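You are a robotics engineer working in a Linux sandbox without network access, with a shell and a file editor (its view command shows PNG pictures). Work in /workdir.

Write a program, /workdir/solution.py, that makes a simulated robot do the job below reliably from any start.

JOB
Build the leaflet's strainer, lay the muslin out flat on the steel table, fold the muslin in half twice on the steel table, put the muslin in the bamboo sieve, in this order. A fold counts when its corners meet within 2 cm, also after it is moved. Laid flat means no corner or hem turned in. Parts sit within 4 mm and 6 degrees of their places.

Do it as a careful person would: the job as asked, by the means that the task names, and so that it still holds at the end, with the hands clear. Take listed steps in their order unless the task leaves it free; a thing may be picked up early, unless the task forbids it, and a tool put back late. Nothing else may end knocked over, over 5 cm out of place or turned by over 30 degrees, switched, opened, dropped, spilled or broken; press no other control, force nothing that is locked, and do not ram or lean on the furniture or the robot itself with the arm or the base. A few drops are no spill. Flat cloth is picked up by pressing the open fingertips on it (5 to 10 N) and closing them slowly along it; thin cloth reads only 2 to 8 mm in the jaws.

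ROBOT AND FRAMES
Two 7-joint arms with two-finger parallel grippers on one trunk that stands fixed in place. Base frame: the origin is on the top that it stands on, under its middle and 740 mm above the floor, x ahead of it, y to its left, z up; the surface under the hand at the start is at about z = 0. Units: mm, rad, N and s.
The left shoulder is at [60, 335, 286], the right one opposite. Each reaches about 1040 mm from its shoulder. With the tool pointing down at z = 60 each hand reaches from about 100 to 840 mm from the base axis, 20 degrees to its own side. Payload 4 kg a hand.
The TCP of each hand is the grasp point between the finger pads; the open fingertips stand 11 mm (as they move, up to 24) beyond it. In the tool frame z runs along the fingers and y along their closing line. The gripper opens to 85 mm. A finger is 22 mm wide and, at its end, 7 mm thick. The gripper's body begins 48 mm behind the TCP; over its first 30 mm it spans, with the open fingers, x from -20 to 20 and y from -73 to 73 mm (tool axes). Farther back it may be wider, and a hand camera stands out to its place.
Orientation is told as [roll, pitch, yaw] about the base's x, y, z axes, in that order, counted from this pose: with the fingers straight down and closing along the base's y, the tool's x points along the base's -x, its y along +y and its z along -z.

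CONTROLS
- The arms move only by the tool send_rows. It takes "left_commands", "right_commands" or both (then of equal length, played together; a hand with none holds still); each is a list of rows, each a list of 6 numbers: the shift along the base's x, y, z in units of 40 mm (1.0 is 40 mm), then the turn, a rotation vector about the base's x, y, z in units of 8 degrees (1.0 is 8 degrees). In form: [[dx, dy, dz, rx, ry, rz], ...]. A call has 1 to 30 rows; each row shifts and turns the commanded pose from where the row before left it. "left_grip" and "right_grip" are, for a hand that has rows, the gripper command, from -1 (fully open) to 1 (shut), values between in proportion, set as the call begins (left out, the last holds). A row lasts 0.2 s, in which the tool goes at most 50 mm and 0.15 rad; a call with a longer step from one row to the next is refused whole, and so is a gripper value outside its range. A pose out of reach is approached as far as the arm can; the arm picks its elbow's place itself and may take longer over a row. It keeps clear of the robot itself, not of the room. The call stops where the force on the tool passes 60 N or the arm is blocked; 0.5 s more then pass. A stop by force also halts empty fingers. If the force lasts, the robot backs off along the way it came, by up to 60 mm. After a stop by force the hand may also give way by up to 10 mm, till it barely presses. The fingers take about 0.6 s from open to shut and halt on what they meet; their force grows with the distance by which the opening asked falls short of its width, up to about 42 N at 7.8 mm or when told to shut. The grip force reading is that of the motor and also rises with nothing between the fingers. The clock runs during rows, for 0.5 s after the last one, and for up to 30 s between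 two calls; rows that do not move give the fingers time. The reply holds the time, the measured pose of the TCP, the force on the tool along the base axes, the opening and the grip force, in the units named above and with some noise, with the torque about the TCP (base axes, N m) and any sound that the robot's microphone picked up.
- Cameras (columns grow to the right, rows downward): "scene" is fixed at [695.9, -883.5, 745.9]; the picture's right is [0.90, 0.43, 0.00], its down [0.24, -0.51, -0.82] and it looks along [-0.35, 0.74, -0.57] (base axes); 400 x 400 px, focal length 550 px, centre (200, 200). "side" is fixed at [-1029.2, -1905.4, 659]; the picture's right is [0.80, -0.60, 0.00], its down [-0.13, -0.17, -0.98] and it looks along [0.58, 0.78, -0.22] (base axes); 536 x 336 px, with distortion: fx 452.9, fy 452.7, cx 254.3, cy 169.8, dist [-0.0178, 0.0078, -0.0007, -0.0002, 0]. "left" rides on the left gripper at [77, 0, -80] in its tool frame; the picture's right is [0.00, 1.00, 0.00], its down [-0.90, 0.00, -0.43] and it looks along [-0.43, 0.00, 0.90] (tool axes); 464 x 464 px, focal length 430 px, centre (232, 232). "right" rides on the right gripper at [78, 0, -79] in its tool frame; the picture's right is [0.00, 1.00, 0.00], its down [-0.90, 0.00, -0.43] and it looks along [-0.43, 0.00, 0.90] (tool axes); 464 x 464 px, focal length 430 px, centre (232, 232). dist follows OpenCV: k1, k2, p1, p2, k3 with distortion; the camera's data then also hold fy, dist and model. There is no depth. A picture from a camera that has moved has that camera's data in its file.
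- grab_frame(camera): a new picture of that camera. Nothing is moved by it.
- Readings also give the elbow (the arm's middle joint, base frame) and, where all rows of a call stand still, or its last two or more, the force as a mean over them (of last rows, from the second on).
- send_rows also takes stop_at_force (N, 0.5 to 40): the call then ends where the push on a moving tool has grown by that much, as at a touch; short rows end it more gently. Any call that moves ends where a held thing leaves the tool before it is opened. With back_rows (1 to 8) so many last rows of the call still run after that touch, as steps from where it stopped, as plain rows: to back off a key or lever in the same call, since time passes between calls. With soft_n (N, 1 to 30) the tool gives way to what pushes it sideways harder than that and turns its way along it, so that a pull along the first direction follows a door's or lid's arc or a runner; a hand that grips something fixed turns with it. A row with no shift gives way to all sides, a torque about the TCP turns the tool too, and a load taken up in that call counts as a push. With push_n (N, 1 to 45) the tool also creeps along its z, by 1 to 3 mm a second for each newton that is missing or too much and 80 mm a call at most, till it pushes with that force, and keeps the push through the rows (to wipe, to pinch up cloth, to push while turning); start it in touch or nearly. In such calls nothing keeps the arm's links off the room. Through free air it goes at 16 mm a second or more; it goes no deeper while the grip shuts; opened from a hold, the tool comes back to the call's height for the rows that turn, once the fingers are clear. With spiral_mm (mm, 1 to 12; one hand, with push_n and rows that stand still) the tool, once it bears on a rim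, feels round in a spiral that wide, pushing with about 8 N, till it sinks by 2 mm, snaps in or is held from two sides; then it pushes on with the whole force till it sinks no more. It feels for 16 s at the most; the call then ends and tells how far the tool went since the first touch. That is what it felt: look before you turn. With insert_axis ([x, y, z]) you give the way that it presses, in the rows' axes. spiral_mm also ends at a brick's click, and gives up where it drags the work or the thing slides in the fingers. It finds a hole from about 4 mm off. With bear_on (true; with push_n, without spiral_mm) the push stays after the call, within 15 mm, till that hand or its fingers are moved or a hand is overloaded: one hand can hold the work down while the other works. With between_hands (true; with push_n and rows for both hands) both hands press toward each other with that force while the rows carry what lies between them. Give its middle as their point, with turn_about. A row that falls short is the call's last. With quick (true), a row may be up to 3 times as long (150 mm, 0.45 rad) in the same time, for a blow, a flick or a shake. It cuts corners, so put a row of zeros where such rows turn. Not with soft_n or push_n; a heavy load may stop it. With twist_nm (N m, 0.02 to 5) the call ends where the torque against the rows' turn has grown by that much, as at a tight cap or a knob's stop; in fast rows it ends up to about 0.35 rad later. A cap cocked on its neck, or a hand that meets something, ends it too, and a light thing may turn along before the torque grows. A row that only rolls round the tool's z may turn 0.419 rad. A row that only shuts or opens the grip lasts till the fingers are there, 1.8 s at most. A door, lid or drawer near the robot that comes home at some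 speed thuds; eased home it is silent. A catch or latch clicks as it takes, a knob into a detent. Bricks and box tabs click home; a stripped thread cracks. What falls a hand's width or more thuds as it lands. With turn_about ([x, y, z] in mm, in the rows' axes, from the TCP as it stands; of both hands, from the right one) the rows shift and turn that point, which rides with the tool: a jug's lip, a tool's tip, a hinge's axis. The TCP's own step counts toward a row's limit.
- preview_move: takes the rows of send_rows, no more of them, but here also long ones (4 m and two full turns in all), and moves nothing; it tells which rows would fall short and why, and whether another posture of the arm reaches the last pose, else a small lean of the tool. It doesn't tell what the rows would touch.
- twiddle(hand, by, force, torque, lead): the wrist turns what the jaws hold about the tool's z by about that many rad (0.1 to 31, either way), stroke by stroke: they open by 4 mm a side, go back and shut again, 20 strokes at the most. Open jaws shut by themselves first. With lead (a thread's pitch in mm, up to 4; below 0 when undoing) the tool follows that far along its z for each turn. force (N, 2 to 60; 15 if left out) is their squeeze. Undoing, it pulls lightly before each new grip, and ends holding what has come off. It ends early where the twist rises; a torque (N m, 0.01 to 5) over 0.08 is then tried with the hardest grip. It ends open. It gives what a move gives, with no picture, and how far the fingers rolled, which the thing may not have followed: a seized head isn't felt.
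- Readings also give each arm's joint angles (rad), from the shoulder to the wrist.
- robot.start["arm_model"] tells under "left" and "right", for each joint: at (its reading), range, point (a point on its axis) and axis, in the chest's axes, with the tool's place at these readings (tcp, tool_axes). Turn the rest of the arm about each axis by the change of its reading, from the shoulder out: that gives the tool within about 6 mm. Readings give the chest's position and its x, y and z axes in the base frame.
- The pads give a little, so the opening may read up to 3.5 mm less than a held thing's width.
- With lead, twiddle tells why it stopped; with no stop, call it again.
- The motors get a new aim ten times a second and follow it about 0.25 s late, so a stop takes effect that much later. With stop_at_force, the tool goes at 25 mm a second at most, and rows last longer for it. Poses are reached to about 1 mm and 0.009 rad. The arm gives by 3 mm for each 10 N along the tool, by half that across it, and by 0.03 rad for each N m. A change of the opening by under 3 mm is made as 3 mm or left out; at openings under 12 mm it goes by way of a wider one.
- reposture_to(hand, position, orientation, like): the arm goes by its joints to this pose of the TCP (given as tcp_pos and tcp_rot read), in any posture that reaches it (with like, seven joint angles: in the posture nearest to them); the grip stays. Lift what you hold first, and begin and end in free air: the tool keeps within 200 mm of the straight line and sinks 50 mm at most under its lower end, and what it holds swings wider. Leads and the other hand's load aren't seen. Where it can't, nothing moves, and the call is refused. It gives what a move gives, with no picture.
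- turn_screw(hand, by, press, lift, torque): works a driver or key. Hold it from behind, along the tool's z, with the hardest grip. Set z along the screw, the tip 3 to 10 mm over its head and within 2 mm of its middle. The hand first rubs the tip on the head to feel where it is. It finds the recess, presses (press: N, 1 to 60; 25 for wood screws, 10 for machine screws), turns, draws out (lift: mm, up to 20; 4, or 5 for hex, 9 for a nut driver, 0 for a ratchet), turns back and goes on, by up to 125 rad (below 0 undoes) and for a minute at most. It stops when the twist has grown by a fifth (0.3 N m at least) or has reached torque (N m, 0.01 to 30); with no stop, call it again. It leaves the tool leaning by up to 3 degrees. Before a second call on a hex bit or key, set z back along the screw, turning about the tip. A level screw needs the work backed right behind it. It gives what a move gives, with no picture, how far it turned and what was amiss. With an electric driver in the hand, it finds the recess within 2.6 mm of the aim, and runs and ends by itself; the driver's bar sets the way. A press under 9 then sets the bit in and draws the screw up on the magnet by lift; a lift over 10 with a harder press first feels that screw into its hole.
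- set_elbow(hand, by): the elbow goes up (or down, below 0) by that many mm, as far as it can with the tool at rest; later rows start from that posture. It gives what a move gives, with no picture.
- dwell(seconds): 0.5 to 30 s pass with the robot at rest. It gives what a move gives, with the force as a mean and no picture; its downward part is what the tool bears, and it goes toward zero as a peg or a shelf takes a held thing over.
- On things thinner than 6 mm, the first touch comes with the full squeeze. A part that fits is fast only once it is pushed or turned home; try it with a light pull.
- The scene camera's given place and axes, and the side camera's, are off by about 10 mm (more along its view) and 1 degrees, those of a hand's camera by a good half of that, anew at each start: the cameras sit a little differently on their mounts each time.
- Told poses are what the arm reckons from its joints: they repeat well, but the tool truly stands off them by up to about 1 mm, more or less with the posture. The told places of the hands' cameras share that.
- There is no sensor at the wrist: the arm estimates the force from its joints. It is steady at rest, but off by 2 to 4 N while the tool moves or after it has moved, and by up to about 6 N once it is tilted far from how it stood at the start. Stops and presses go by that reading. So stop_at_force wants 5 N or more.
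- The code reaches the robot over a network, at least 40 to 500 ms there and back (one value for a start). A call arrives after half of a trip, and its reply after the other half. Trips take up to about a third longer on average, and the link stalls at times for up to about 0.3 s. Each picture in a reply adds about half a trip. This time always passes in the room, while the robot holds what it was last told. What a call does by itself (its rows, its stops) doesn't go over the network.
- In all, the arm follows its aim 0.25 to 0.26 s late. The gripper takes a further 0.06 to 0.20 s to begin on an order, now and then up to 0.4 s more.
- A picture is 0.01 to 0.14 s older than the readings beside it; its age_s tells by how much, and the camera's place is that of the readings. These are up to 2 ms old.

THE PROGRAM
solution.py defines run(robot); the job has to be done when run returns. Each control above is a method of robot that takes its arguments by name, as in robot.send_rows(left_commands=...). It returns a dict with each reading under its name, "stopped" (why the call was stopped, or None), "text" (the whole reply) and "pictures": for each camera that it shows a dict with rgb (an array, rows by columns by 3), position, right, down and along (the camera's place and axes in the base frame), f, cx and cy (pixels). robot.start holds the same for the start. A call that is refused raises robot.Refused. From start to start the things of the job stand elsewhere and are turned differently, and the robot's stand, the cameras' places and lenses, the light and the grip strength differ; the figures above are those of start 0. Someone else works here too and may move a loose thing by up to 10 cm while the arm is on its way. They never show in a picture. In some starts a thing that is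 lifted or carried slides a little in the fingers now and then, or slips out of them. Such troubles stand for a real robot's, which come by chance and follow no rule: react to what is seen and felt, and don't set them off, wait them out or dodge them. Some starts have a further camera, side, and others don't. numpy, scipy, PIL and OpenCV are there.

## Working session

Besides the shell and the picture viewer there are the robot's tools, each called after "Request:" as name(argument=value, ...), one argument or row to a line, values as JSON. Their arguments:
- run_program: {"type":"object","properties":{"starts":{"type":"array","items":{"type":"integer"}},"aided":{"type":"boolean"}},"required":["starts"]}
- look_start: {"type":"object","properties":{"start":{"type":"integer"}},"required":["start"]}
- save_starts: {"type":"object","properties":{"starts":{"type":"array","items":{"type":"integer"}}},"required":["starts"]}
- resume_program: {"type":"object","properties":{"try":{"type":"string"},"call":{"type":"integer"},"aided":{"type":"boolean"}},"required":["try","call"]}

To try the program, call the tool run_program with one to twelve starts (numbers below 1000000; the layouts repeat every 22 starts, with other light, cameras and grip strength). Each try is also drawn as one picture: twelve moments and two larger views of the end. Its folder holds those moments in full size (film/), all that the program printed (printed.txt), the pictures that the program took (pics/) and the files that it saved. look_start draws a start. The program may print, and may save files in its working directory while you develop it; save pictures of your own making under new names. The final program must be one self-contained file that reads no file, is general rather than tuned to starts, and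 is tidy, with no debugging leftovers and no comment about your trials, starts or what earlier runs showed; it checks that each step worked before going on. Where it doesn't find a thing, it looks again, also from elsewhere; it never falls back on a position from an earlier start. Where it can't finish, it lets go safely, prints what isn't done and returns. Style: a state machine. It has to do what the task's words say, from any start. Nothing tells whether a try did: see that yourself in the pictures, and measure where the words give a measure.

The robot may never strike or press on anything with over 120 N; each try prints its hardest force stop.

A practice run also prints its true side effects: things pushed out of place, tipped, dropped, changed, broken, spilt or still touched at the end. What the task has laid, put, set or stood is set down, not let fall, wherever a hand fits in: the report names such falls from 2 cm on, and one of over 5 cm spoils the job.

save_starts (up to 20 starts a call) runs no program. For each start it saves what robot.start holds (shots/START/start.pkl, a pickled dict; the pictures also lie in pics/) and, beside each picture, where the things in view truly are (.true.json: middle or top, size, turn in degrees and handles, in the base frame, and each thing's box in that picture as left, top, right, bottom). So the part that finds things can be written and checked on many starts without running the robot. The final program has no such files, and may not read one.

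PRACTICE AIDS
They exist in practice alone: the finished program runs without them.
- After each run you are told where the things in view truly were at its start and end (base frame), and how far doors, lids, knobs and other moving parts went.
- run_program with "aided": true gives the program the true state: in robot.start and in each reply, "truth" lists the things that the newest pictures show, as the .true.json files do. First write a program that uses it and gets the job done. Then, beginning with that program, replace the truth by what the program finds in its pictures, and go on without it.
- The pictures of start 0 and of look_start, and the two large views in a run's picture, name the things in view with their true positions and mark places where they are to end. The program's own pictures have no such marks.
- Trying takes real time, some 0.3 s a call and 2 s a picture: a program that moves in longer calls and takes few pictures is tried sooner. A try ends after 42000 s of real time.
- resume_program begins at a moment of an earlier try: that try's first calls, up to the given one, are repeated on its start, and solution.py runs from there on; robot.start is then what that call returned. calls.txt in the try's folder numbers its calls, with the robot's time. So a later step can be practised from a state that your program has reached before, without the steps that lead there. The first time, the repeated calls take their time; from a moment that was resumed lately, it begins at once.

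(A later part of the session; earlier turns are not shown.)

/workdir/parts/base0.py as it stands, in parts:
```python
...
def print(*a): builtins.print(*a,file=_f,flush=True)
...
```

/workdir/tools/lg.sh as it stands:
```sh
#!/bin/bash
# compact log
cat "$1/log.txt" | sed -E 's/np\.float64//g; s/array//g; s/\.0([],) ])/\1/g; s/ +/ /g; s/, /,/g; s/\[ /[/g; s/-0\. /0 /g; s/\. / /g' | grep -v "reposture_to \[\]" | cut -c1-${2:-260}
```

Request:
run_program(
  starts=[0,2,3,4,5,7,8,9,10,11,16,17],
  aided=true,
)

```text
start 0: the program ran to its end; ended at 1219 s after 520 calls; force stops 0; side effects: none; picture: runs/027_start0/film.png
truly, at the start (base frame, mm): sieve batten middle [520.0, 203.0, 13.0], turned -94.0 degrees; sieve batten middle [342.0, 234.0, 13.0], turned -103.0 degrees; bamboo sieve middle [162.0, 147.0, 21.0], turned 3.0 degrees; muslin middle [270.0, -79.0, 14.0], its own corners [[385.0, -82.0, 1.0], [323.0, -18.0, 2.0], [193.0, -106.0, 1.0], [182.0, -171.0, 1.0]], 24% lying open; steel table top [320.0, -54.0, 0.0], turned 90.0 degrees; bamboo sieve top [162.0, 147.0, 4.0], turned -177.0 degrees; light switch rocker middle [734.0, 150.0, 453.0], turned to 7.0 degrees (shut -7.0, open 7.0); strainer leaflet middle [612.0, -175.0, 133.0], turned -95.0 degrees; blue syrup pan middle [340.0, -370.0, 38.0], turned 0.0 degrees
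truly, at the end (base frame, mm): sieve batten middle [526.0, 203.0, 13.0], turned -94.0 degrees; sieve batten middle [343.0, -429.0, 74.0], turned 180.0 degrees; bamboo sieve middle [162.0, 147.0, 21.0], turned 3.0 degrees; muslin middle [322.0, -68.0, 5.0], its own corners [[473.0, -166.0, 8.0], [423.0, 53.0, 3.0], [162.0, 41.0, 46.0], [195.0, -162.0, 4.0]], 70% lying open; steel table top [320.0, -54.0, 0.0], turned 90.0 degrees; bamboo sieve top [162.0, 147.0, 4.0], turned -177.0 degrees; strainer leaflet middle [612.0, -175.0, 133.0], turned -95.0 degrees; blue syrup pan middle [342.0, -370.0, 38.0], turned 0.0 degrees
truly, parts that move: light switch rocker turns from -7 (shut) to 7 (open) degrees: 7 at the start, 7 to 7 on the way, 7 at the end
FLAT False 8

start 2: the program ran to its end; ended at 681 s after 277 calls; force stops 0; side effects: none; picture: runs/027_start2/film.png
truly, at the start (base frame, mm): sieve batten middle [411.0, 173.0, 13.0], turned -99.0 degrees; sieve batten middle [571.0, 226.0, 13.0], turned -63.0 degrees; bamboo sieve middle [206.0, 151.0, 21.0], turned -90.0 degrees; muslin middle [327.0, -89.0, 14.0], its own corners [[438.0, -74.0, 1.0], [353.0, -16.0, 1.0], [257.0, -122.0, 2.0], [345.0, -202.0, 2.0]], 23% lying open; bamboo sieve top [206.0, 151.0, 4.0], turned 90.0 degrees; strainer leaflet middle [595.0, -178.0, 133.0], turned -95.0 degrees; light switch rocker middle [735.0, 150.0, 453.0], turned to 7.0 degrees (shut -7.0, open 7.0); blue syrup pan middle [340.0, -370.0, 38.0], turned 0.0 degrees
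truly, at the end (base frame, mm): sieve batten middle [341.0, -425.0, 79.0], turned 180.0 degrees; sieve batten middle [340.0, -315.0, 79.0], turned 0.0 degrees; bamboo sieve middle [341.0, -371.0, 104.0], turned -90.0 degrees; muslin middle [254.0, -4.0, 2.0], its own corners [[400.0, -144.0, 1.0], [397.0, 142.0, 8.0], [104.0, 134.0, 1.0], [106.0, -144.0, 1.0]], 88% lying open; steel table top [320.0, -55.0, 0.0], turned 90.0 degrees; bamboo sieve top [341.0, -371.0, 87.0], turned 180.0 degrees; strainer leaflet middle [595.0, -178.0, 133.0], turned -95.0 degrees; blue syrup pan middle [340.0, -370.0, 38.0], turned 0.0 degrees
truly, parts that move: light switch rocker turns from -7 (shut) to 7 (open) degrees: 7 at the start, 7 to 7 on the way, 7 at the end
FLAT False 8

start 3: the program ran to its end; ended at 842 s after 333 calls; force stops 0; side effects: none; picture: runs/027_start3/film.png
truly, at the start (base frame, mm): sieve batten middle [441.0, 201.0, 13.0], turned -97.0 degrees; sieve batten middle [594.0, 263.0, 13.0], turned -97.0 degrees; bamboo sieve middle [253.0, 229.0, 21.0], turned 81.0 degrees; muslin middle [241.0, -55.0, 17.0], its own corners [[346.0, -100.0, 1.0], [317.0, -2.0, 1.0], [139.0, -34.0, 1.0], [206.0, -158.0, 1.0]], 23% lying open; steel table top [320.0, -55.0, 0.0], turned 90.0 degrees; bamboo sieve top [253.0, 229.0, 4.0], turned -99.0 degrees; strainer leaflet middle [590.0, -122.0, 133.0], turned -89.0 degrees; blue syrup pan middle [340.0, -370.0, 38.0], turned 0.0 degrees; door middle [772.0, 899.0, 259.0], turned to 0.0 degrees (shut 0.0, open 100.0)
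truly, at the end (base frame, mm): sieve batten middle [340.0, -425.0, 70.0], turned -180.0 degrees; sieve batten middle [339.0, -315.0, 79.0], turned -180.0 degrees; bamboo sieve middle [343.0, -370.0, 104.0], turned 90.0 degrees; muslin middle [304.0, 43.0, 2.0], its own corners [[459.0, 179.0, 1.0], [446.0, -105.0, 3.0], [144.0, -87.0, 9.0], [165.0, 170.0, 1.0]], 88% lying open; steel table top [320.0, -55.0, 0.0], turned 90.0 degrees; bamboo sieve top [343.0, -370.0, 87.0], turned -90.0 degrees; strainer leaflet middle [590.0, -122.0, 133.0], turned -89.0 degrees
truly, parts that move: door turns from 0 (shut) to 100 (open) degrees: 0 at the start, 0 to 0 on the way, 0 at the end; light switch rocker turns from -7 (shut) to 7 (open) degrees: 7 at the start, 7 to 7 on the way, 7 at the end
FLAT False 8

start 4: the program ran to its end; ended at 662 s after 269 calls; force stops 0; side effects: none; picture: runs/027_start4/film.png
truly, at the start (base frame, mm): sieve batten middle [460.0, 294.0, 13.0], turned -87.0 degrees; sieve batten middle [596.0, 264.0, 13.0], turned -66.0 degrees; bamboo sieve middle [284.0, 243.0, 21.0], turned 165.0 degrees; muslin middle [324.0, -47.0, 14.0], its own corners [[443.0, -45.0, 1.0], [369.0, 4.0, 1.0], [231.0, -73.0, 1.0], [270.0, -164.0, 1.0]], 26% lying open; steel table top [320.0, -4.0, 0.0], turned 90.0 degrees; bamboo sieve top [284.0, 243.0, 4.0], turned -15.0 degrees; strainer leaflet middle [591.0, -132.0, 133.0], turned -88.0 degrees; blue syrup pan middle [340.0, -320.0, 38.0], turned 0.0 degrees; light switch rocker middle [734.0, 200.0, 453.0], turned to 7.0 degrees (shut -7.0, open 7.0)
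truly, at the end (base frame, mm): sieve batten middle [340.0, -376.0, 79.0], turned 0.0 degrees; sieve batten middle [340.0, -266.0, 79.0], turned 0.0 degrees; bamboo sieve middle [340.0, -320.0, 104.0], turned -180.0 degrees; muslin middle [326.0, 88.0, 4.0], its own corners [[458.0, -71.0, 1.0], [443.0, 172.0, 1.0], [180.0, 232.0, 8.0], [200.0, -7.0, 1.0]], 78% lying open; steel table top [320.0, -4.0, 0.0], turned 90.0 degrees; bamboo sieve top [340.0, -320.0, 87.0], turned -180.0 degrees; strainer leaflet middle [591.0, -132.0, 133.0], turned -88.0 degrees; blue syrup pan middle [340.0, -320.0, 38.0], turned 0.0 degrees; light switch rocker middle [734.0, 200.0, 453.0], turned to 7.0 degrees (shut -7.0, open 7.0)
truly, parts that move: light switch rocker turns from -7 (shut) to 7 (open) degrees: 7 at the start, 7 to 7 on the way, 7 at the end
FLAT False 8

start 5: the program ran to its end; ended at 698 s after 324 calls; force stops 0; side effects: none; picture: runs/027_start5/film.png
truly, at the start (base frame, mm): sieve batten middle [433.0, 271.0, 13.0], turned -93.0 degrees; sieve batten middle [573.0, 263.0, 13.0], turned -107.0 degrees; bamboo sieve middle [277.0, 225.0, 21.0], turned 8.0 degrees; muslin middle [345.0, -60.0, 15.0], its own corners [[461.0, -95.0, 3.0], [402.0, -29.0, 1.0], [254.0, -65.0, 1.0], [276.0, -157.0, 1.0]], 25% lying open; steel table top [320.0, -4.0, 0.0], turned 90.0 degrees; bamboo sieve top [277.0, 225.0, 4.0], turned -172.0 degrees; strainer leaflet middle [576.0, -129.0, 133.0], turned -91.0 degrees; light switch rocker middle [735.0, 200.0, 453.0], turned to 7.0 degrees (shut -7.0, open 7.0); blue syrup pan middle [340.0, -320.0, 38.0], turned 0.0 degrees
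truly, at the end (base frame, mm): sieve batten middle [341.0, -376.0, 79.0], turned 0.0 degrees; sieve batten middle [339.0, -265.0, 79.0], turned 180.0 degrees; bamboo sieve middle [341.0, -320.0, 104.0], turned 0.0 degrees; muslin middle [343.0, 177.0, 2.0], its own corners [[408.0, -26.0, 10.0], [143.0, 127.0, 1.0], [263.0, 342.0, 10.0], [537.0, 218.0, 7.0]], 87% lying open; steel table top [320.0, -4.0, 0.0], turned 90.0 degrees; bamboo sieve top [341.0, -320.0, 87.0], turned 180.0 degrees; strainer leaflet middle [582.0, -131.0, 133.0], turned -92.0 degrees; light switch rocker middle [735.0, 200.0, 453.0], turned to 7.0 degrees (shut -7.0, open 7.0)
truly, parts that move: light switch rocker turns from -7 (shut) to 7 (open) degrees: 7 at the start, 7 to 7 on the way, 7 at the end
FLAT False 8

start 7: the program ran to its end; ended at 595 s after 244 calls; force stops 0; side effects: none; picture: runs/027_start7/film.png
truly, at the start (base frame, mm): sieve batten middle [473.0, 302.0, 13.0], turned -90.0 degrees; sieve batten middle [592.0, 279.0, 13.0], turned 89.0 degrees; bamboo sieve middle [295.0, 264.0, 21.0], turned 170.0 degrees; muslin middle [302.0, -28.0, 11.0], its own corners [[416.0, -55.0, 1.0], [366.0, 20.0, 2.0], [212.0, -26.0, 1.0], [192.0, -157.0, 1.0]], 30% lying open; steel table top [320.0, -4.0, 0.0], turned 90.0 degrees; bamboo sieve top [295.0, 264.0, 4.0], turned -10.0 degrees; strainer leaflet middle [593.0, -94.0, 133.0], turned -91.0 degrees; light switch rocker middle [734.0, 200.0, 453.0], turned to 7.0 degrees (shut -7.0, open 7.0); blue syrup pan middle [340.0, -320.0, 38.0], turned 0.0 degrees
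truly, at the end (base frame, mm): sieve batten middle [341.0, -374.0, 79.0], turned 0.0 degrees; sieve batten middle [340.0, -264.0, 79.0], turned 0.0 degrees; bamboo sieve middle [341.0, -318.0, 104.0], turned -180.0 degrees; muslin middle [384.0, 127.0, 3.0], its own corners [[504.0, -12.0, 2.0], [231.0, -20.0, 1.0], [246.0, 259.0, 11.0], [524.0, 261.0, 1.0]], 80% lying open; steel table top [320.0, -4.0, 0.0], turned 90.0 degrees; bamboo sieve top [341.0, -318.0, 87.0], turned -180.0 degrees; blue syrup pan middle [340.0, -319.0, 38.0], turned 0.0 degrees; strainer leaflet middle [596.0, -95.0, 133.0], turned -91.0 degrees
truly, parts that move: light switch rocker turns from -7 (shut) to 7 (open) degrees: 7 at the start, 7 to 7 on the way, 7 at the end
FLAT False 8

start 8: the program ran to its end; ended at 597 s after 222 calls; force stops 0; side effects: none; picture: runs/027_start8/film.png
truly, at the start (base frame, mm): sieve batten middle [455.0, 307.0, 13.0], turned -90.0 degrees; sieve batten middle [605.0, 271.0, 13.0], turned -72.0 degrees; bamboo sieve middle [269.0, 246.0, 21.0], turned 28.0 degrees; muslin middle [327.0, -68.0, 15.0], its own corners [[445.0, -82.0, 1.0], [393.0, -8.0, 1.0], [276.0, -82.0, 4.0], [253.0, -160.0, 1.0]], 24% lying open; steel table top [320.0, -4.0, 0.0], turned 90.0 degrees; bamboo sieve top [269.0, 246.0, 4.0], turned -152.0 degrees; strainer leaflet middle [608.0, -121.0, 133.0], turned -95.0 degrees; light switch rocker middle [734.0, 200.0, 453.0], turned to 7.0 degrees (shut -7.0, open 7.0); blue syrup pan middle [340.0, -320.0, 38.0], turned 0.0 degrees
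truly, at the end (base frame, mm): sieve batten middle [341.0, -374.0, 79.0], turned 0.0 degrees; sieve batten middle [340.0, -264.0, 79.0], turned 0.0 degrees; bamboo sieve middle [339.0, -318.0, 104.0], turned 1.0 degrees; muslin middle [311.0, 299.0, 8.0], its own corners [[147.0, 315.0, 5.0], [414.0, 304.0, 2.0], [460.0, 322.0, 22.0], [183.0, 319.0, 15.0]], 24% lying open; steel table top [320.0, -4.0, 0.0], turned 90.0 degrees; bamboo sieve top [339.0, -318.0, 87.0], turned -179.0 degrees; strainer leaflet middle [608.0, -121.0, 133.0], turned -95.0 degrees
truly, parts that move: light switch rocker turns from -7 (shut) to 7 (open) degrees: 7 at the start, 7 to 7 on the way, 7 at the end
FLAT False 8

start 9: the program ran to its end; ended at 624 s after 257 calls; force stops 0; side effects: none; picture: runs/027_start9/film.png
truly, at the start (base frame, mm): sieve batten middle [466.0, 250.0, 13.0], turned -90.0 degrees; sieve batten middle [602.0, 236.0, 13.0], turned 137.0 degrees; bamboo sieve middle [284.0, 208.0, 21.0], turned 72.0 degrees; muslin middle [299.0, -77.0, 16.0], its own corners [[401.0, -110.0, 1.0], [358.0, -21.0, 2.0], [204.0, -40.0, 4.0], [217.0, -161.0, 1.0]], 21% lying open; steel table top [320.0, -55.0, 0.0], turned 90.0 degrees; bamboo sieve top [284.0, 208.0, 4.0], turned -108.0 degrees; strainer leaflet middle [620.0, -114.0, 133.0], turned -93.0 degrees; light switch rocker middle [735.0, 150.0, 453.0], turned to 7.0 degrees (shut -7.0, open 7.0); blue syrup pan middle [340.0, -370.0, 38.0], turned 0.0 degrees
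truly, at the end (base frame, mm): sieve batten middle [341.0, -425.0, 79.0], turned 0.0 degrees; sieve batten middle [340.0, -315.0, 79.0], turned -180.0 degrees; bamboo sieve middle [342.0, -370.0, 104.0], turned 90.0 degrees; muslin middle [299.0, 37.0, 2.0], its own corners [[154.0, -117.0, 2.0], [440.0, -119.0, 2.0], [445.0, 196.0, 1.0], [157.0, 167.0, 12.0]], 90% lying open; steel table top [320.0, -55.0, 0.0], turned 90.0 degrees; bamboo sieve top [342.0, -370.0, 87.0], turned 180.0 degrees; blue syrup pan middle [340.0, -370.0, 38.0], turned 0.0 degrees
truly, parts that move: light switch rocker turns from -7 (shut) to 7 (open) degrees: 7 at the start, 7 to 7 on the way, 7 at the end
FLAT False 8

start 10: the program ran to its end; ended at 676 s after 276 calls; force stops 0; side effects: none; picture: runs/027_start10/film.png
truly, at the start (base frame, mm): sieve batten middle [448.0, 312.0, 13.0], turned -98.0 degrees; sieve batten middle [594.0, 312.0, 13.0], turned -66.0 degrees; bamboo sieve middle [244.0, 220.0, 21.0], turned 95.0 degrees; muslin middle [380.0, -42.0, 16.0], its own corners [[486.0, -92.0, 1.0], [465.0, 6.0, 2.0], [295.0, -72.0, 1.0], [322.0, -144.0, 1.0]], 24% lying open; steel table top [320.0, -4.0, 0.0], turned 90.0 degrees; bamboo sieve top [244.0, 220.0, 4.0], turned -85.0 degrees; light switch rocker middle [735.0, 200.0, 453.0], turned to 7.0 degrees (shut -7.0, open 7.0); strainer leaflet middle [600.0, -118.0, 133.0], turned -83.0 degrees; blue syrup pan middle [340.0, -320.0, 38.0], turned 0.0 degrees
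truly, at the end (base frame, mm): sieve batten middle [341.0, -375.0, 79.0], turned 0.0 degrees; sieve batten middle [341.0, -265.0, 79.0], turned 0.0 degrees; bamboo sieve middle [340.0, -320.0, 104.0], turned 90.0 degrees; muslin middle [270.0, 169.0, 6.0], its own corners [[481.0, 146.0, 2.0], [317.0, 77.0, 5.0], [178.0, 190.0, 17.0], [199.0, 78.0, 19.0]], 45% lying open; steel table top [320.0, -4.0, 0.0], turned 90.0 degrees; bamboo sieve top [340.0, -320.0, 87.0], turned 180.0 degrees; strainer leaflet middle [600.0, -118.0, 133.0], turned -83.0 degrees
truly, parts that move: light switch rocker turns from -7 (shut) to 7 (open) degrees: 7 at the start, 7 to 7 on the way, 7 at the end
FLAT False 8

start 11: the program ran to its end; ended at 812 s after 331 calls; force stops 0; side effects: none; picture: runs/027_start11/film.png
truly, at the start (base frame, mm): sieve batten middle [460.0, 290.0, 13.0], turned -88.0 degrees; sieve batten middle [575.0, 210.0, 13.0], turned -91.0 degrees; bamboo sieve middle [311.0, 260.0, 21.0], turned 3.0 degrees; muslin middle [349.0, 15.0, 15.0], its own corners [[467.0, -4.0, 4.0], [419.0, 71.0, 1.0], [286.0, -18.0, 1.0], [314.0, -83.0, 3.0]], 24% lying open; steel table top [320.0, -4.0, 0.0], turned 90.0 degrees; bamboo sieve top [311.0, 260.0, 4.0], turned -177.0 degrees; strainer leaflet middle [605.0, -160.0, 133.0], turned -92.0 degrees; blue syrup pan middle [340.0, -320.0, 38.0], turned 0.0 degrees; light switch rocker middle [735.0, 200.0, 453.0], turned to 7.0 degrees (shut -7.0, open 7.0)
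truly, at the end (base frame, mm): sieve batten middle [339.0, -266.0, 79.0], turned 0.0 degrees; sieve batten middle [340.0, -375.0, 79.0], turned 0.0 degrees; bamboo sieve middle [340.0, -319.0, 104.0], turned 0.0 degrees; muslin middle [323.0, 52.0, 2.0], its own corners [[162.0, -95.0, 7.0], [171.0, 195.0, 1.0], [482.0, 194.0, 1.0], [467.0, -105.0, 1.0]], 93% lying open; steel table top [320.0, -4.0, 0.0], turned 90.0 degrees; bamboo sieve top [340.0, -319.0, 87.0], turned -180.0 degrees; strainer leaflet middle [605.0, -160.0, 133.0], turned -92.0 degrees; blue syrup pan middle [340.0, -320.0, 38.0], turned 0.0 degrees
truly, parts that move: light switch rocker turns from -7 (shut) to 7 (open) degrees: 7 at the start, 7 to 7 on the way, 7 at the end
FLAT False 8

start 16: the program ran to its end; ended at 705 s after 297 calls; force stops 0; side effects: none; picture: runs/027_start16/film.png
truly, at the start (base frame, mm): sieve batten middle [442.0, 219.0, 13.0], turned -84.0 degrees; sieve batten middle [590.0, 238.0, 13.0], turned -44.0 degrees; bamboo sieve middle [245.0, 278.0, 21.0], turned 6.0 degrees; muslin middle [298.0, -41.0, 14.0], its own corners [[413.0, -60.0, 3.0], [362.0, 12.0, 2.0], [226.0, -43.0, 1.0], [212.0, -122.0, 1.0]], 23% lying open; steel table top [320.0, -4.0, 0.0], turned 90.0 degrees; bamboo sieve top [245.0, 278.0, 4.0], turned -174.0 degrees; strainer leaflet middle [613.0, -194.0, 133.0], turned -93.0 degrees; light switch rocker middle [734.0, 200.0, 453.0], turned to 7.0 degrees (shut -7.0, open 7.0); blue syrup pan middle [340.0, -320.0, 38.0], turned 0.0 degrees
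truly, at the end (base frame, mm): sieve batten middle [342.0, -375.0, 79.0], turned 0.0 degrees; sieve batten middle [340.0, -265.0, 79.0], turned 0.0 degrees; bamboo sieve middle [341.0, -320.0, 104.0], turned 0.0 degrees; muslin middle [316.0, 60.0, 2.0], its own corners [[443.0, -94.0, 5.0], [470.0, 208.0, 5.0], [166.0, 210.0, 1.0], [165.0, -96.0, 12.0]], 93% lying open; steel table top [320.0, -4.0, 0.0], turned 90.0 degrees; bamboo sieve top [341.0, -320.0, 87.0], turned -180.0 degrees; blue syrup pan middle [340.0, -320.0, 38.0], turned 0.0 degrees
truly, parts that move: light switch rocker turns from -7 (shut) to 7 (open) degrees: 7 at the start, 7 to 7 on the way, 7 at the end
FLAT False 8

start 17: the program ran to its end; ended at 653 s after 269 calls; force stops 0; side effects: none; picture: runs/027_start17/film.png
truly, at the start (base frame, mm): sieve batten middle [459.0, 315.0, 13.0], turned -89.0 degrees; sieve batten middle [530.0, 196.0, 13.0], turned 91.0 degrees; bamboo sieve middle [251.0, 209.0, 21.0], turned -94.0 degrees; muslin middle [312.0, -73.0, 16.0], its own corners [[433.0, -80.0, 6.0], [370.0, -15.0, 1.0], [218.0, -80.0, 1.0], [323.0, -198.0, 1.0]], 25% lying open; steel table top [320.0, -4.0, 0.0], turned 90.0 degrees; bamboo sieve top [251.0, 209.0, 4.0], turned 86.0 degrees; strainer leaflet middle [594.0, -169.0, 133.0], turned -86.0 degrees; light switch rocker middle [734.0, 200.0, 453.0], turned to 7.0 degrees (shut -7.0, open 7.0); blue syrup pan middle [340.0, -320.0, 38.0], turned 0.0 degrees
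truly, at the end (base frame, mm): sieve batten middle [340.0, -375.0, 79.0], turned 0.0 degrees; sieve batten middle [340.0, -265.0, 79.0], turned 180.0 degrees; bamboo sieve middle [340.0, -320.0, 104.0], turned -90.0 degrees; muslin middle [299.0, 67.0, 2.0], its own corners [[88.0, 59.0, 2.0], [295.0, -130.0, 14.0], [516.0, 65.0, 1.0], [306.0, 259.0, 7.0]], 89% lying open; steel table top [320.0, -4.0, 0.0], turned 90.0 degrees; bamboo sieve top [340.0, -320.0, 87.0], turned 180.0 degrees; light switch rocker middle [734.0, 200.0, 453.0], turned to 7.0 degrees (shut -7.0, open 7.0); strainer leaflet middle [597.0, -168.0, 133.0], turned -87.0 degrees
truly, parts that move: light switch rocker turns from -7 (shut) to 7 (open) degrees: 7 at the start, 7 to 7 on the way, 7 at the end
FLAT False 8
```

```bash
cd /workdir; cat > tools/sp.py <<'E'
# one line per start: the spread history
import sys,re,glob
for d in sorted(glob.glob(f'runs/{sys.argv[1]}_*'),key=lambda d:int(d.split('start')[1])):
    out=[]
    for l in open(d+'/log.txt'):
        l=l.split('] ',1)[-1]
        if l.startswith('LOOK'):
            m=re.search(r'\]\], ([\d.]+), ([\d.]+), \[',l); v=l.split()[2]
            out.append(f"{round(float(m[2])*100)}" if m else f"v{v}")
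        elif l.startswith('PAIR'): out.append(('F' if 'flip True' in l else 'P')+('x' if l.strip().endswith('None') else ''))
        elif l.startswith('stretch'): out.append(f"({l.split()[1][0]}{float(l.split()[2]):.0f})")
        elif l.startswith('stroke '): out.append('s')
        elif l.startswith('SETBACK'): out.append('<'+l[8:].strip()[-22:]+'>')
        elif l.startswith(('BUILT','FLAT','Traceback')): out.append(l.strip()[:12])
    print(d[9:],' '.join(out))
E
python3 tools/sp.py 027; cat tools/looks.py
```

```text
start0 <s now the measured one> <s now the measured one> <ell short of its place> <ell short of its place> <ell short of its place> <ell short of its place> <ell short of its place> <ell short of its place> BUILT 24 P (T165) 53 P (T247) 79 P (T250) 81 P (T278) 76 P (T283) 76 P (T287) 75 P (T284) 75 P (T286) 72 P (T288) FLAT False 8
start2 <ot between the fingers> BUILT 23 P (T317) 80 P (T303) 80 P (T321) 80 P (T328) 75 P (F339) 72 P (T333) 71 P (T225) 69 P (T284) 89 s s FLAT False 8
start3 <s now the measured one> <s now the measured one> BUILT 23 P (T287) 58 P (T292) 93 s s 91 F (T294) 93 P (T297) 91 P (T294) 91 P (T297) 89 P (T299) 88 P (T296) FLAT False 8
start4 BUILT 26 P (T321) 72 P (T292) 81 P (T292) 78 P (T296) 75 P (T301) <ot between the fingers> 31 P (T200) 58 P (T236) 75 P (T242) 80 P (T245) FLAT False 8
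start5 <s now the measured one> <s now the measured one> <s now the measured one> BUILT 25 Px P (T211) 55 P (T277) 93 s s 90 s 86 F (T305) 86 <muslin is out of reach> 86 F (T273) 88 s s 61 F (T278) FLAT False 8
start7 BUILT 30 P (T268) 76 P (T289) 77 P (T280) 73 P (T294) 74 P (T279) 79 P (T289) 83 <muslin is out of reach> 83 F (T239) 83 s s FLAT False 8
start8 BUILT 24 P (F341) 77 P <s now the measured one> 39 P (T283) 82 <muslin is out of reach> 82 F <ell short of its place> 27 F <ell short of its place> 24 F <ell short of its place> 24 F <ell short of its place> 24 F <ell short of its place> FLAT False 8
start9 BUILT 21 P <s now the measured one> 27 P (T176) 53 P (T248) 79 P (T270) 80 P (T274) 93 s s 90 F (T293) 91 s s 88 F (T275) FLAT False 8
start10 <ot between the fingers> BUILT 24 Px P (T167) 56 P (T285) 78 P (T306) 78 P (T298) 76 P (T300) 76 P (T300) 74 P <s now the measured one> 23 P (T290) 46 P (T316) FLAT False 8
start11 <s now the measured one> <s now the measured one> <s now the measured one> <thing above the batten> <s now the measured one> BUILT 24 P (T187) 68 P (T207) 82 <muslin is out of reach> 82 F (T274) 95 s s s 88 F (T284) 92 s s 92 s s 92 F (T299) FLAT False 8
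start16 <thing above the batten> <s now the measured one> BUILT 23 P (F340) 81 P (T270) 93 P (T279) 95 s s 91 s 94 F (T281) 90 P (T296) 90 s s s 87 F (T289) FLAT False 8
start17 <ot between the fingers> BUILT 25 Px P (T280) 60 P (T307) 89 s s 87 F <ot between the fingers> 89 F (T288) 92 s s 90 F (T256) 87 s s 89 <muslin is out of reach> FLAT False 8
# montage of all LOOKs of the runs: one row per run
exec(open('/workdir/tools/lib.py').read())
import re
cols=int(sys.argv[1]); cell=float(sys.argv[2]); ims=[]
for d in sys.argv[3:]:
    sel=slice(None)
    if ':' in d: d,a,b=d.split(':'); sel=slice(int(a) if a else None,int(b) if b else None)
    room=room_of(d); L=open(d+'/log.txt').read().split('\n'); files=sorted(glob.glob(d+'/p*.pkl')); row=[]
    for i,l in [(i,l) for i,l in enumerate(L) if ' LOOK ' in l][sel]:
        n=int(l[1:].split()[0]); k=int(l.split('LOOK ')[1].split()[0])
        V=[loadc(f,room) for f in [f for f in files if int(f.split('/p')[-1][:-4])<=n][-k:]]
        for v in V:
            for t in room.things: v.hide(t.solids(4)[0])
        o=find_cloth(V,room)
        if o is None: continue
        half=230; im=ortho(V,o,half=half,cell=cell); txt=''
        for m in L[i+1:]:
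            if ' LOOK ' in m: break
            if ' pressed ' in m:
                for x,y in re.findall(r'\(array\(\[ *(-?[\d.]+) *, *(-?[\d.]+)',m):
                    p=(half-(np.array([float(x),float(y)])-o.middle))/cell; cv2.drawMarker(im,(int(p[1]),int(p[0])),(0,0,0),cv2.MARKER_TILTED_CROSS,9,2)
            if ' pinched ' in m: txt+=m.split('pinched ')[1].replace(' ','')
            if ' stretch ' in m: txt+=' %d'%float(m.split('stretch ')[1].split()[1])
            if 'SETBACK' in m: txt+=' !'+m.split('SETBACK')[1][-14:]
        cv2.putText(im,txt,(2,im.shape[0]-4),0,0.4,(255,255,0),1); cv2.putText(im,f"{d.split('start')[1]}:{n} {o.area/900:.0f}%",(2,12),0,0.45,(255,0,0),1)
        row.append(im)
    ims+=row
mont(ims,cols,'tmp/v.png')
```

```bash
cd /workdir && python3 - <<'E'
s=open('tools/looks.py').read()
s=s.replace("""            if ' pressed ' in m:
                for x,y in re.findall(r'\\(array\\(\\[ *(-?[\\d.]+) *, *(-?[\\d.]+)',m):""","""            if ' PAIR ' in m and not m.endswith('None'):
                for x,y in re.findall(r' \\[ *(-?[\\d.]+) +(-?[\\d.]+) *\\]',m)[:2]:""").replace("o.area/900","o.area/992")
open('tools/looks.py','w').write(s)
E
python3 tools/looks.py 6 1.6 runs/027_start{2,4,7,10,3,16}:0:6; grep -h "SETBACK" runs/027_start{0,3,5,8,11}/log.txt | cut -c1-250 | head -20
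```

```text
[40 t103 r128] SETBACK stopped in row 4 (right hand): the held thing left the tool; the commanded pose is now the measured one
[61 t144 r167] SETBACK stopped in row 4 (right hand): the held thing left the tool; the commanded pose is now the measured one
[129 t312 r368] SETBACK the right hand fell short of its place
[168 t401 r463] SETBACK the right hand fell short of its place
[207 t490 r559] SETBACK the right hand fell short of its place
[246 t578 r645] SETBACK the right hand fell short of its place
[286 t671 r733] SETBACK the right hand fell short of its place
[327 t768 r828] SETBACK the right hand fell short of its place
[39 t103 r126] SETBACK stopped in row 5 (right hand): the held thing left the tool; the commanded pose is now the measured one
[60 t145 r165] SETBACK stopped in row 5 (right hand): the held thing left the tool; the commanded pose is now the measured one
[39 t92 r119] SETBACK stopped in row 4 (right hand): the held thing left the tool; the commanded pose is now the measured one
[62 t144 r170] SETBACK stopped in row 21 (right hand): the held thing left the tool; the commanded pose is now the measured one
[111 t235 r262] SETBACK stopped in row 5 (left hand): the held thing left the tool; the commanded pose is now the measured one
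[271 t574 r972] SETBACK a corner of the muslin is out of reach
[136 t340 r612] SETBACK stopped in row 14 (right hand): the held thing left the tool; the commanded pose is now the measured one
[160 t399 r808] SETBACK a corner of the muslin is out of reach
[170 t423 r861] SETBACK the right hand fell short of its place
[182 t457 r970] SETBACK the right hand fell short of its place
[195 t504 r1142] SETBACK the right hand fell short of its place
[208 t554 r1286] SETBACK the right hand fell short of its place
```

View /workdir/tmp/v.png

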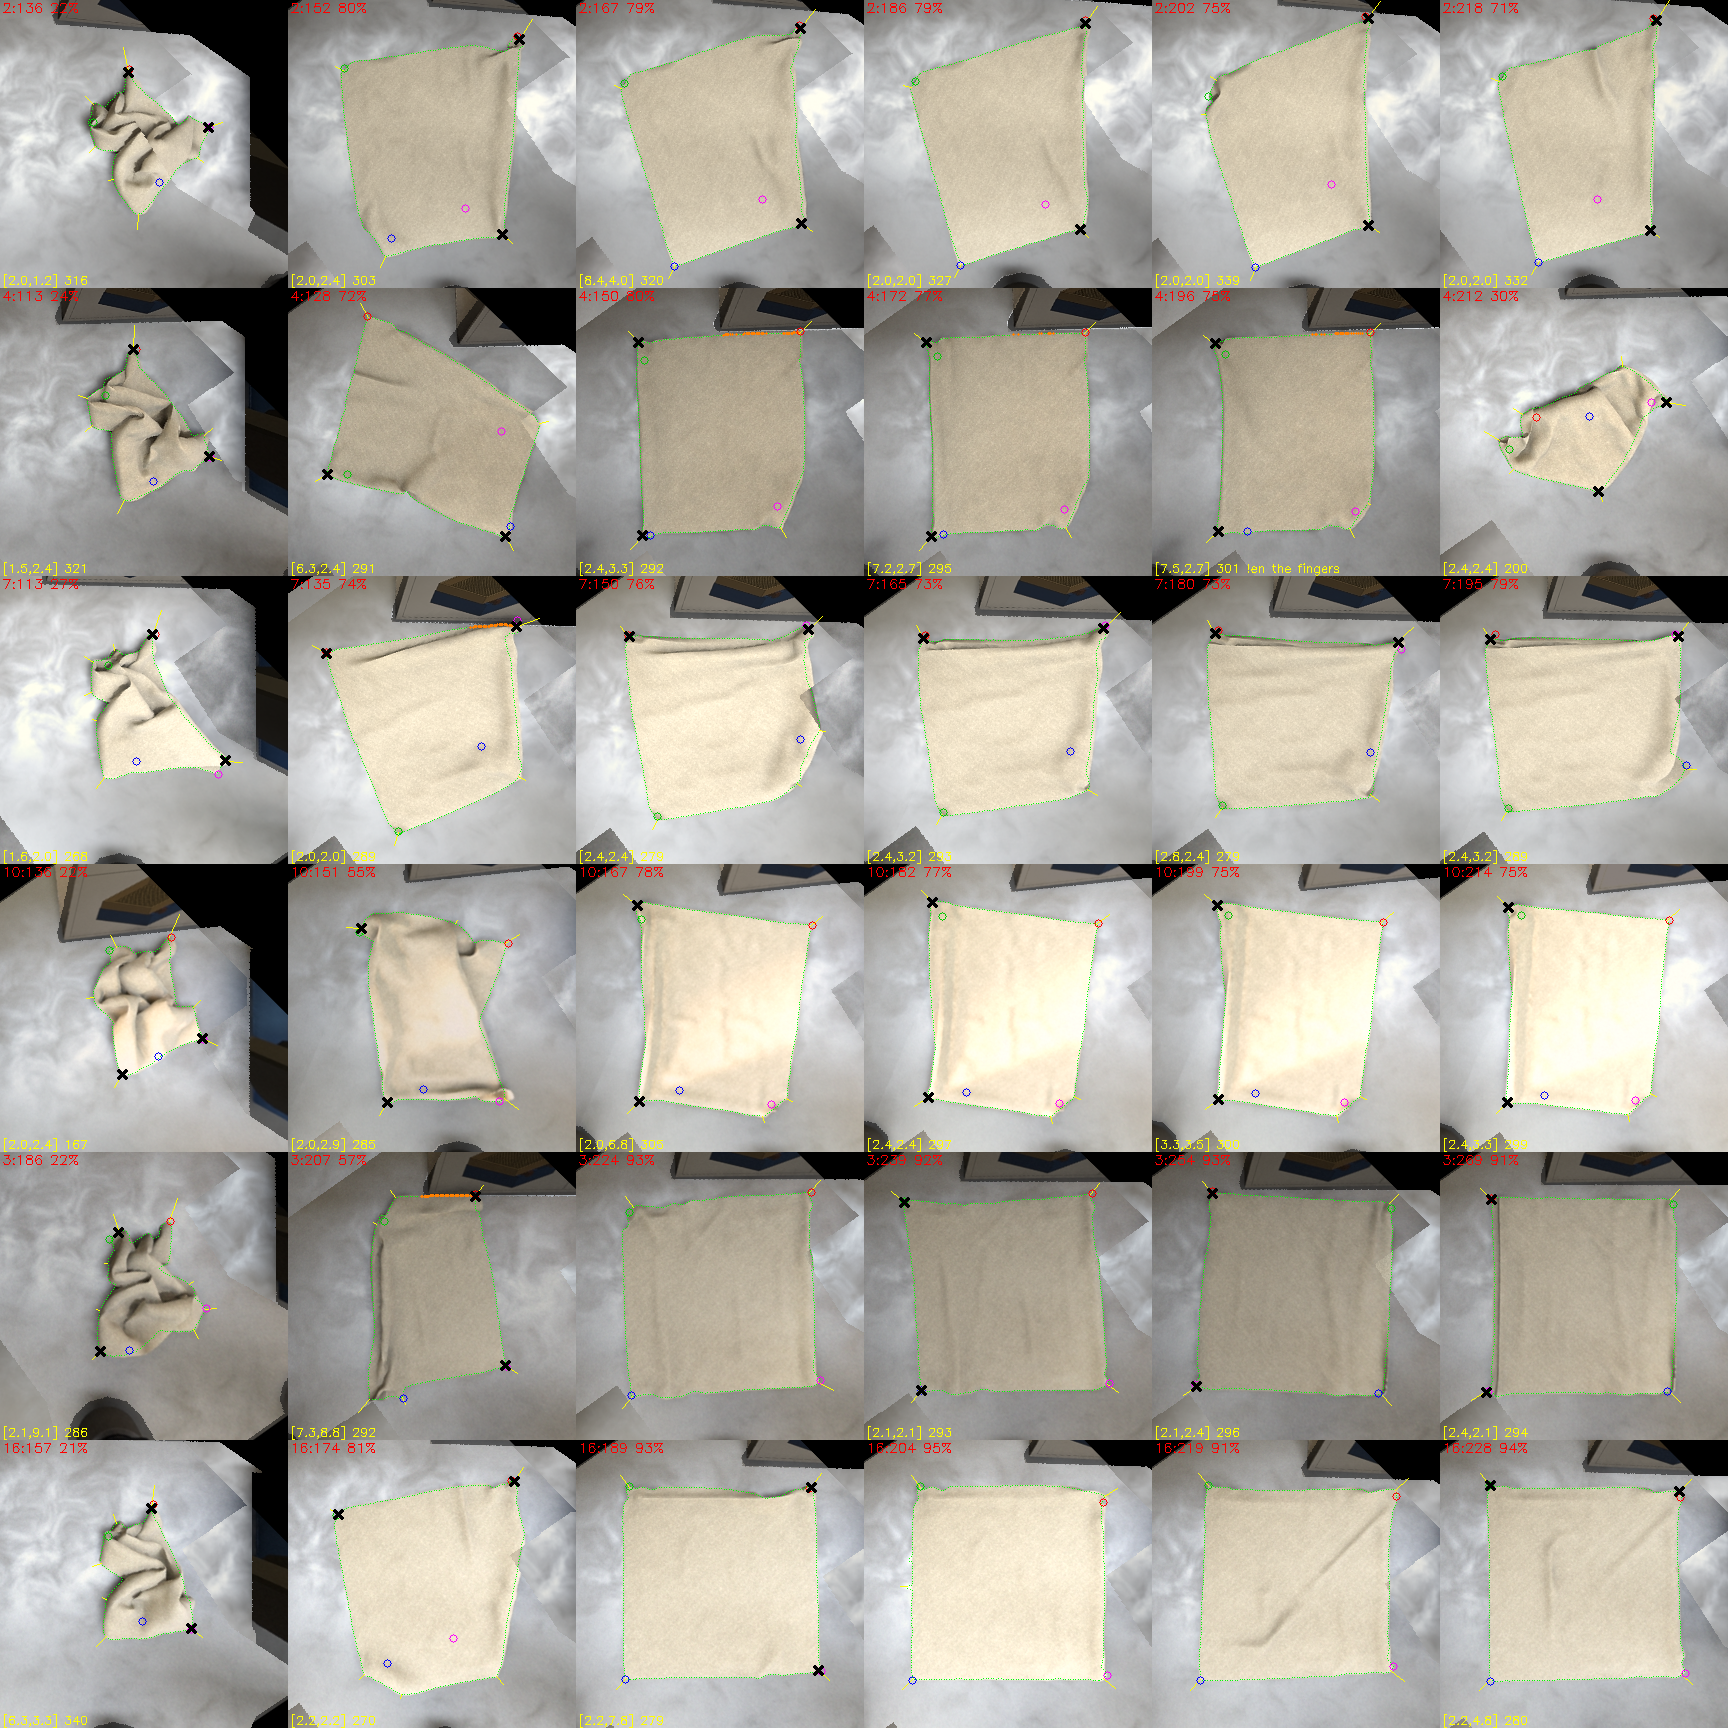

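```bash
cd /workdir && grep -h "STYLE *=\|STYLE.update\|STYLE\[.turn.\] *=" runs/0{09,10,11,12,13}_start{0,1,8}/solution.py 2>/dev/null | sort | uniq -c | cut -c1-220; sed -n '/^def run/,$p' runs/012_start8/solution.py | head -30; tools/lg.sh runs/012_start8 200 | head -30; for s in 16 11; do tools/lg.sh runs/027_start$s 230 | grep -A1 -B1 "stroke " | head -16; done
```

```text
      2             STYLE.update(turn=int(rng.choice([0,90])),steps=[(0,),(24,14,0)][rng.integers(2)],inset=int(rng.choice([12,22]))); note('STYLE',STYLE)
      3 STYLE = dict(turn=90, inset=16, steps=(0,), push=7)
def run(robot):
  try:
    room,arms,S=restore(Spy(robot)); STYLE['snap']=1
    M=Muslin(arms,room)
    for it in range(2):
        try:
            M.look(); M.spread()
        except Setback as e:
            note('SETBACK',e); M.let_go(HANDS)
    M.look()
  except Exception as e: note(traceback.format_exc()); print('EXC',e)
[3 t276 r195] LOOK 2 22458 [207 140.3] [313.7 -74.3] [([[445,-82,1],[393,-8,1],[276,-82,4],[253,-160,1]],66,0.24)]
[3 t276 r198] PAIR 1.44 [253.6 -158 ] 106.93 [443.3 -78.7] 45.67 cost 0.39 (255,([300,50]))
[6 t288 r211] pressed [(([256 ,-142.5,27.1,152.4,21 ,0 ]),([-1.4,0.1,7.4])),(([428.5,-75.6,25.4,261.2,0.2,-0.1]),([-0.2,-1.5,7.7]))]
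[8 t294 r237] pinched [0,1.6]
[10 t294 r242] held [([[427,-80,4],[407,-8,1],[279,-83,1],[249,-179,1]],57,0.26)]
[10 t294 r242] SETBACK the muslin is not between the fingers
[15 t303 r254] LOOK 2 24289 [216.1 153.3] [315.6 -78.7] [([[427,-84,1],[407,-8,1],[280,-82,2],[248,-176,1]],58,0.26)]
[15 t303 r258] PAIR 1.91 [248.2 -173.8] 106.53 [435.4 -75.6] 101.1 cost 0.41 (255,([300,50]))
[18 t317 r271] pressed [(([251.4,-158.2,27 ,148.2,21.2,0.1]),([-2 ,0.7,7.3])),(([419.9,-71.8,25.5,260.6,0 ,0.1]),([1 ,-1 ,5.9]))]
[20 t324 r313] pinched [1.6,4.4]
[22 t324 r316] held [([[418,-84,25],[420,-6,2],[278,-87,1],[253,-169,10]],51,0.27)]
[24 t332 r349] stretch True 215.76 -1.08 1.07 [1.6,4.8]
[25 t332 r350] hanging [([[455,246,334],[491,249,70],[270,295,83],[248,311,323]],344,0.14)]
[31 t345 r387] LOOK 2 67786 [286.5 282.1] [309.5 35.1] [([[357,-134,10],[435,86,2],[267,155,1],[176,-77,1]],26,0.69)]
[204 t487 r787] LOOK 2 0.95 [317.7 312.1] [16.1 18.2 10.2 5.3] [323.7 53.6] [([[454,-100,12],[479,194,9],[169,207,1],[178,-106,1]],12,0.95,[276,295,310,313,419,425])]
[207 t496 r799] stroke -0.05 left 18.17 [0.3 -0.1 0.9 0.2 0 -0.1] [423.9 156.9 24 135.5 0 0 ] [487.9 222.1 24 135.5 0 0 ] [-1.7 -0.8 6.3] [-1.4 -0.1 7.6]
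[210 t500 r817] stroked [([[459,-94,11],[488,205,7],[175,209,1],[180,-104,2]],13,0.96,[279,300,313,313,415,436])]
[213 t509 r833] stroke 0.01 right 16.14 [0.3 0.2 0.2 0 0.2 0.2] [426.9 -47.6 24 224.5 0 0 ] [486.3 -111.6 25 224.5 6 0 ] [0.3 -0.3 6.4] [-1 0 8.6]
[216 t514 r852] stroked [([[486,-123,5],[503,177,7],[191,191,1],[213,-119,1]],11,0.91,[273,300,311,312,414,431])]
[219 t518 r857] LOOK 2 0.91 [311.8 311.4] [20.6 3 8.7 3.4] [346 38.3] [([[486,-123,5],[503,177,7],[191,191,1],[213,-119,1]],11,0.91,[273,300,311,312,414,431])]
[222 t530 r873] stroke 0.06 right 20.64 [0.4 -0.1 0.5 0 -0.1 -0.2] [247.7 -58.2 24 313.8 0 0 ] [180 -123.1 24.7 313.8 0 -6 ] [-0.5 -0.4 3.6] [-0.9 2.1 8.1]
[225 t535 r889] stroked [([[477,-129,6],[496,177,7],[182,175,1],[196,-137,1]],11,0.94,[281,307,312,314,424,434])]
--
[258 t616 r1127] LOOK 2 0.9 [333.1 307.5] [19.3 4.4 22.1 17.4] [309.3 80.1] [([[167,-83,1],[149,211,12],[441,250,3],[461,-64,8]],21,0.9,[295,295,295,315,416,431])]
[261 t626 r1145] stroke 1.05 left 22.12 [-0.6 0.9 0.1 0.1 -0.1 -0.1] [204.5 166.6 25.1 226.2 0 -12 ] [134.2 229.2 26.9 232.2 12 -24 ] [-0.5 0.4 8 ] [-0.8 -0.8 8.5]
[264 t631 r1165] stroked [([[106,-2,2],[79,288,7],[365,304,3],[389,3,3]],18,0.87,[283,286,291,302,401,421])]
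[267 t640 r1192] stroke -0.05 right 19.29 [-1 0.2 -0.8 -0.1 -0.2 0 ] [403.4 -24 24 226.2 0 0 ] [471 -88.8 24 226.2 0 0 ] [-4 -0.2 6.1] [-0.4 0.4 7.4]
[270 t644 r1215] stroked [([[106,-2,2],[79,288,7],[365,304,3],[389,3,3]],18,0.87,[283,286,291,302,401,421])]
[273 t656 r1253] stroke 0.04 right 17.43 [0.3 0 -0.7 0.1 0.1 0.1] [207.3 -38.8 24 320.8 0 0 ] [152.1 -106.5 24.7 320.8 0 -6 ] [-1.9 -0.1 7.5] [0.2 -0.2 6.7]
[276 t661 r1272] stroked [([[106,-2,2],[79,288,7],[365,304,3],[389,3,3]],18,0.87,[283,286,291,302,401,421])]
[246 t602 r917] LOOK 2 0.96 [315.3 315 ] [12 17.6 5.9 11.1] [297.5 67.6] [([[156,-89,11],[147,216,1],[460,217,5],[430,-75,1]],13,0.95,[275,294,305,313,406,431])]
[249 t612 r932] stroke -0.05 right 17.58 [1.2 0.8 1.9 -0.1 0.2 0.2] [399 -34.7 24 224.4 0 0 ] [462.1 -99.1 24 224.4 0 0 ] [-0.4 -0.6 7 ] [-1.8 1.2 8.3]
[252 t618 r954] stroked [([[220,-135,11],[197,158,1],[499,155,4],[476,-133,2]],14,0.88,[256,289,294,302,402,403])]
[255 t628 r968] stroke 0.02 right 11.99 [0.5 -0.5 0.3 -0.2 -0.1 0 ] [189.2 -40.3 24 134.3 0 0 ] [134.5 -93.8 24.7 134.3 0 6 ] [-0.1 -0.9 7.2] [-1.2 0.3 7.3]
[258 t633 r983] stroked [([[220,-135,11],[197,158,1],[499,155,4],[476,-133,2]],14,0.88,[256,289,294,302,402,403])]
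[261 t643 r998] stroke 0.88 left 11.1 [-0.8 0.3 -0.6 0.3 0 0.2] [193.8 174.9 25.1 224.4 0 -12 ] [140.9 223.9 26.9 230.4 12 -24 ] [-0.2 -0.2 6.8] [-3.1 -0.8 7.2]
[264 t647 r1014] stroked [([[220,-135,11],[197,158,1],[499,155,4],[476,-133,2]],14,0.88,[256,289,294,302,402,403])]
--
[288 t699 r1150] LOOK 2 0.92 [312.2 308.3] [5.7 9.4 19.2 15.1] [319.6 55.6] [([[172,204,2],[164,-86,12],[467,-97,16],[450,191,12]],16,0.92,[278,289,290,303,398,422])]
[291 t709 r1164] stroke -0.05 left 19.2 [1.2 -0.1 1.4 0 0.2 0.1] [418.6 149.2 24 133.4 0 0 ] [486.5 213.3 24 133.4 0 0 ] [0.5 1 5.8] [-0.2 -0.4 6.3]
[294 t714 r1190] stroked [([[210,233,3],[199,-56,17],[504,-54,17],[488,234,17]],17,0.9,[278,288,290,305,409,411])]
[297 t725 r1208] stroke 0.79 left 15.13 [0.1 0.2 0.9 0.3 -0.1 0 ] [221.2 157.5 24.7 224.1 0 -6 ] [163.7 212.5 27 236.1 12 -18 ] [0.2 1 7.7] [1.1 -0.3 7.7]
[300 t730 r1223] stroked [([[201,247,3],[190,-45,15],[497,-53,17],[484,235,17]],17,0.92,[284,288,292,307,406,422])]
[303 t734 r1228] LOOK 2 0.91 [310.5 303.9] [6.6 7.2 13.9 12.9] [344.9 93.6] [([[201,247,3],[190,-45,15],[497,-53,17],[484,235,17]],17,0.92,[284,288,292,307,406,422])]
[306 t743 r1244] stroke -0.05 left 13.88 [0.7 -0.2 1.4 0.1 0.2 0.2] [450 194.6 24 133.3 0 0 ] [510.3 251.4 24 133.3 0 0 ] [-1.2 0.5 7 ] [0.8 -1.7 7.5]
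[309 t748 r1269] stroked [([[206,247,2],[193,-46,14],[500,-49,17],[495,249,14]],17,0.9,[289,294,298,307,417,422])]
```

```bash
cd /workdir && python3 tools/looks.py 4 1.05 runs/027_start3:3:5 runs/027_start9:5:9 runs/027_start11:2:6 runs/027_start16:5:7 runs/027_start17:4:8
```

```text
(no output)
```

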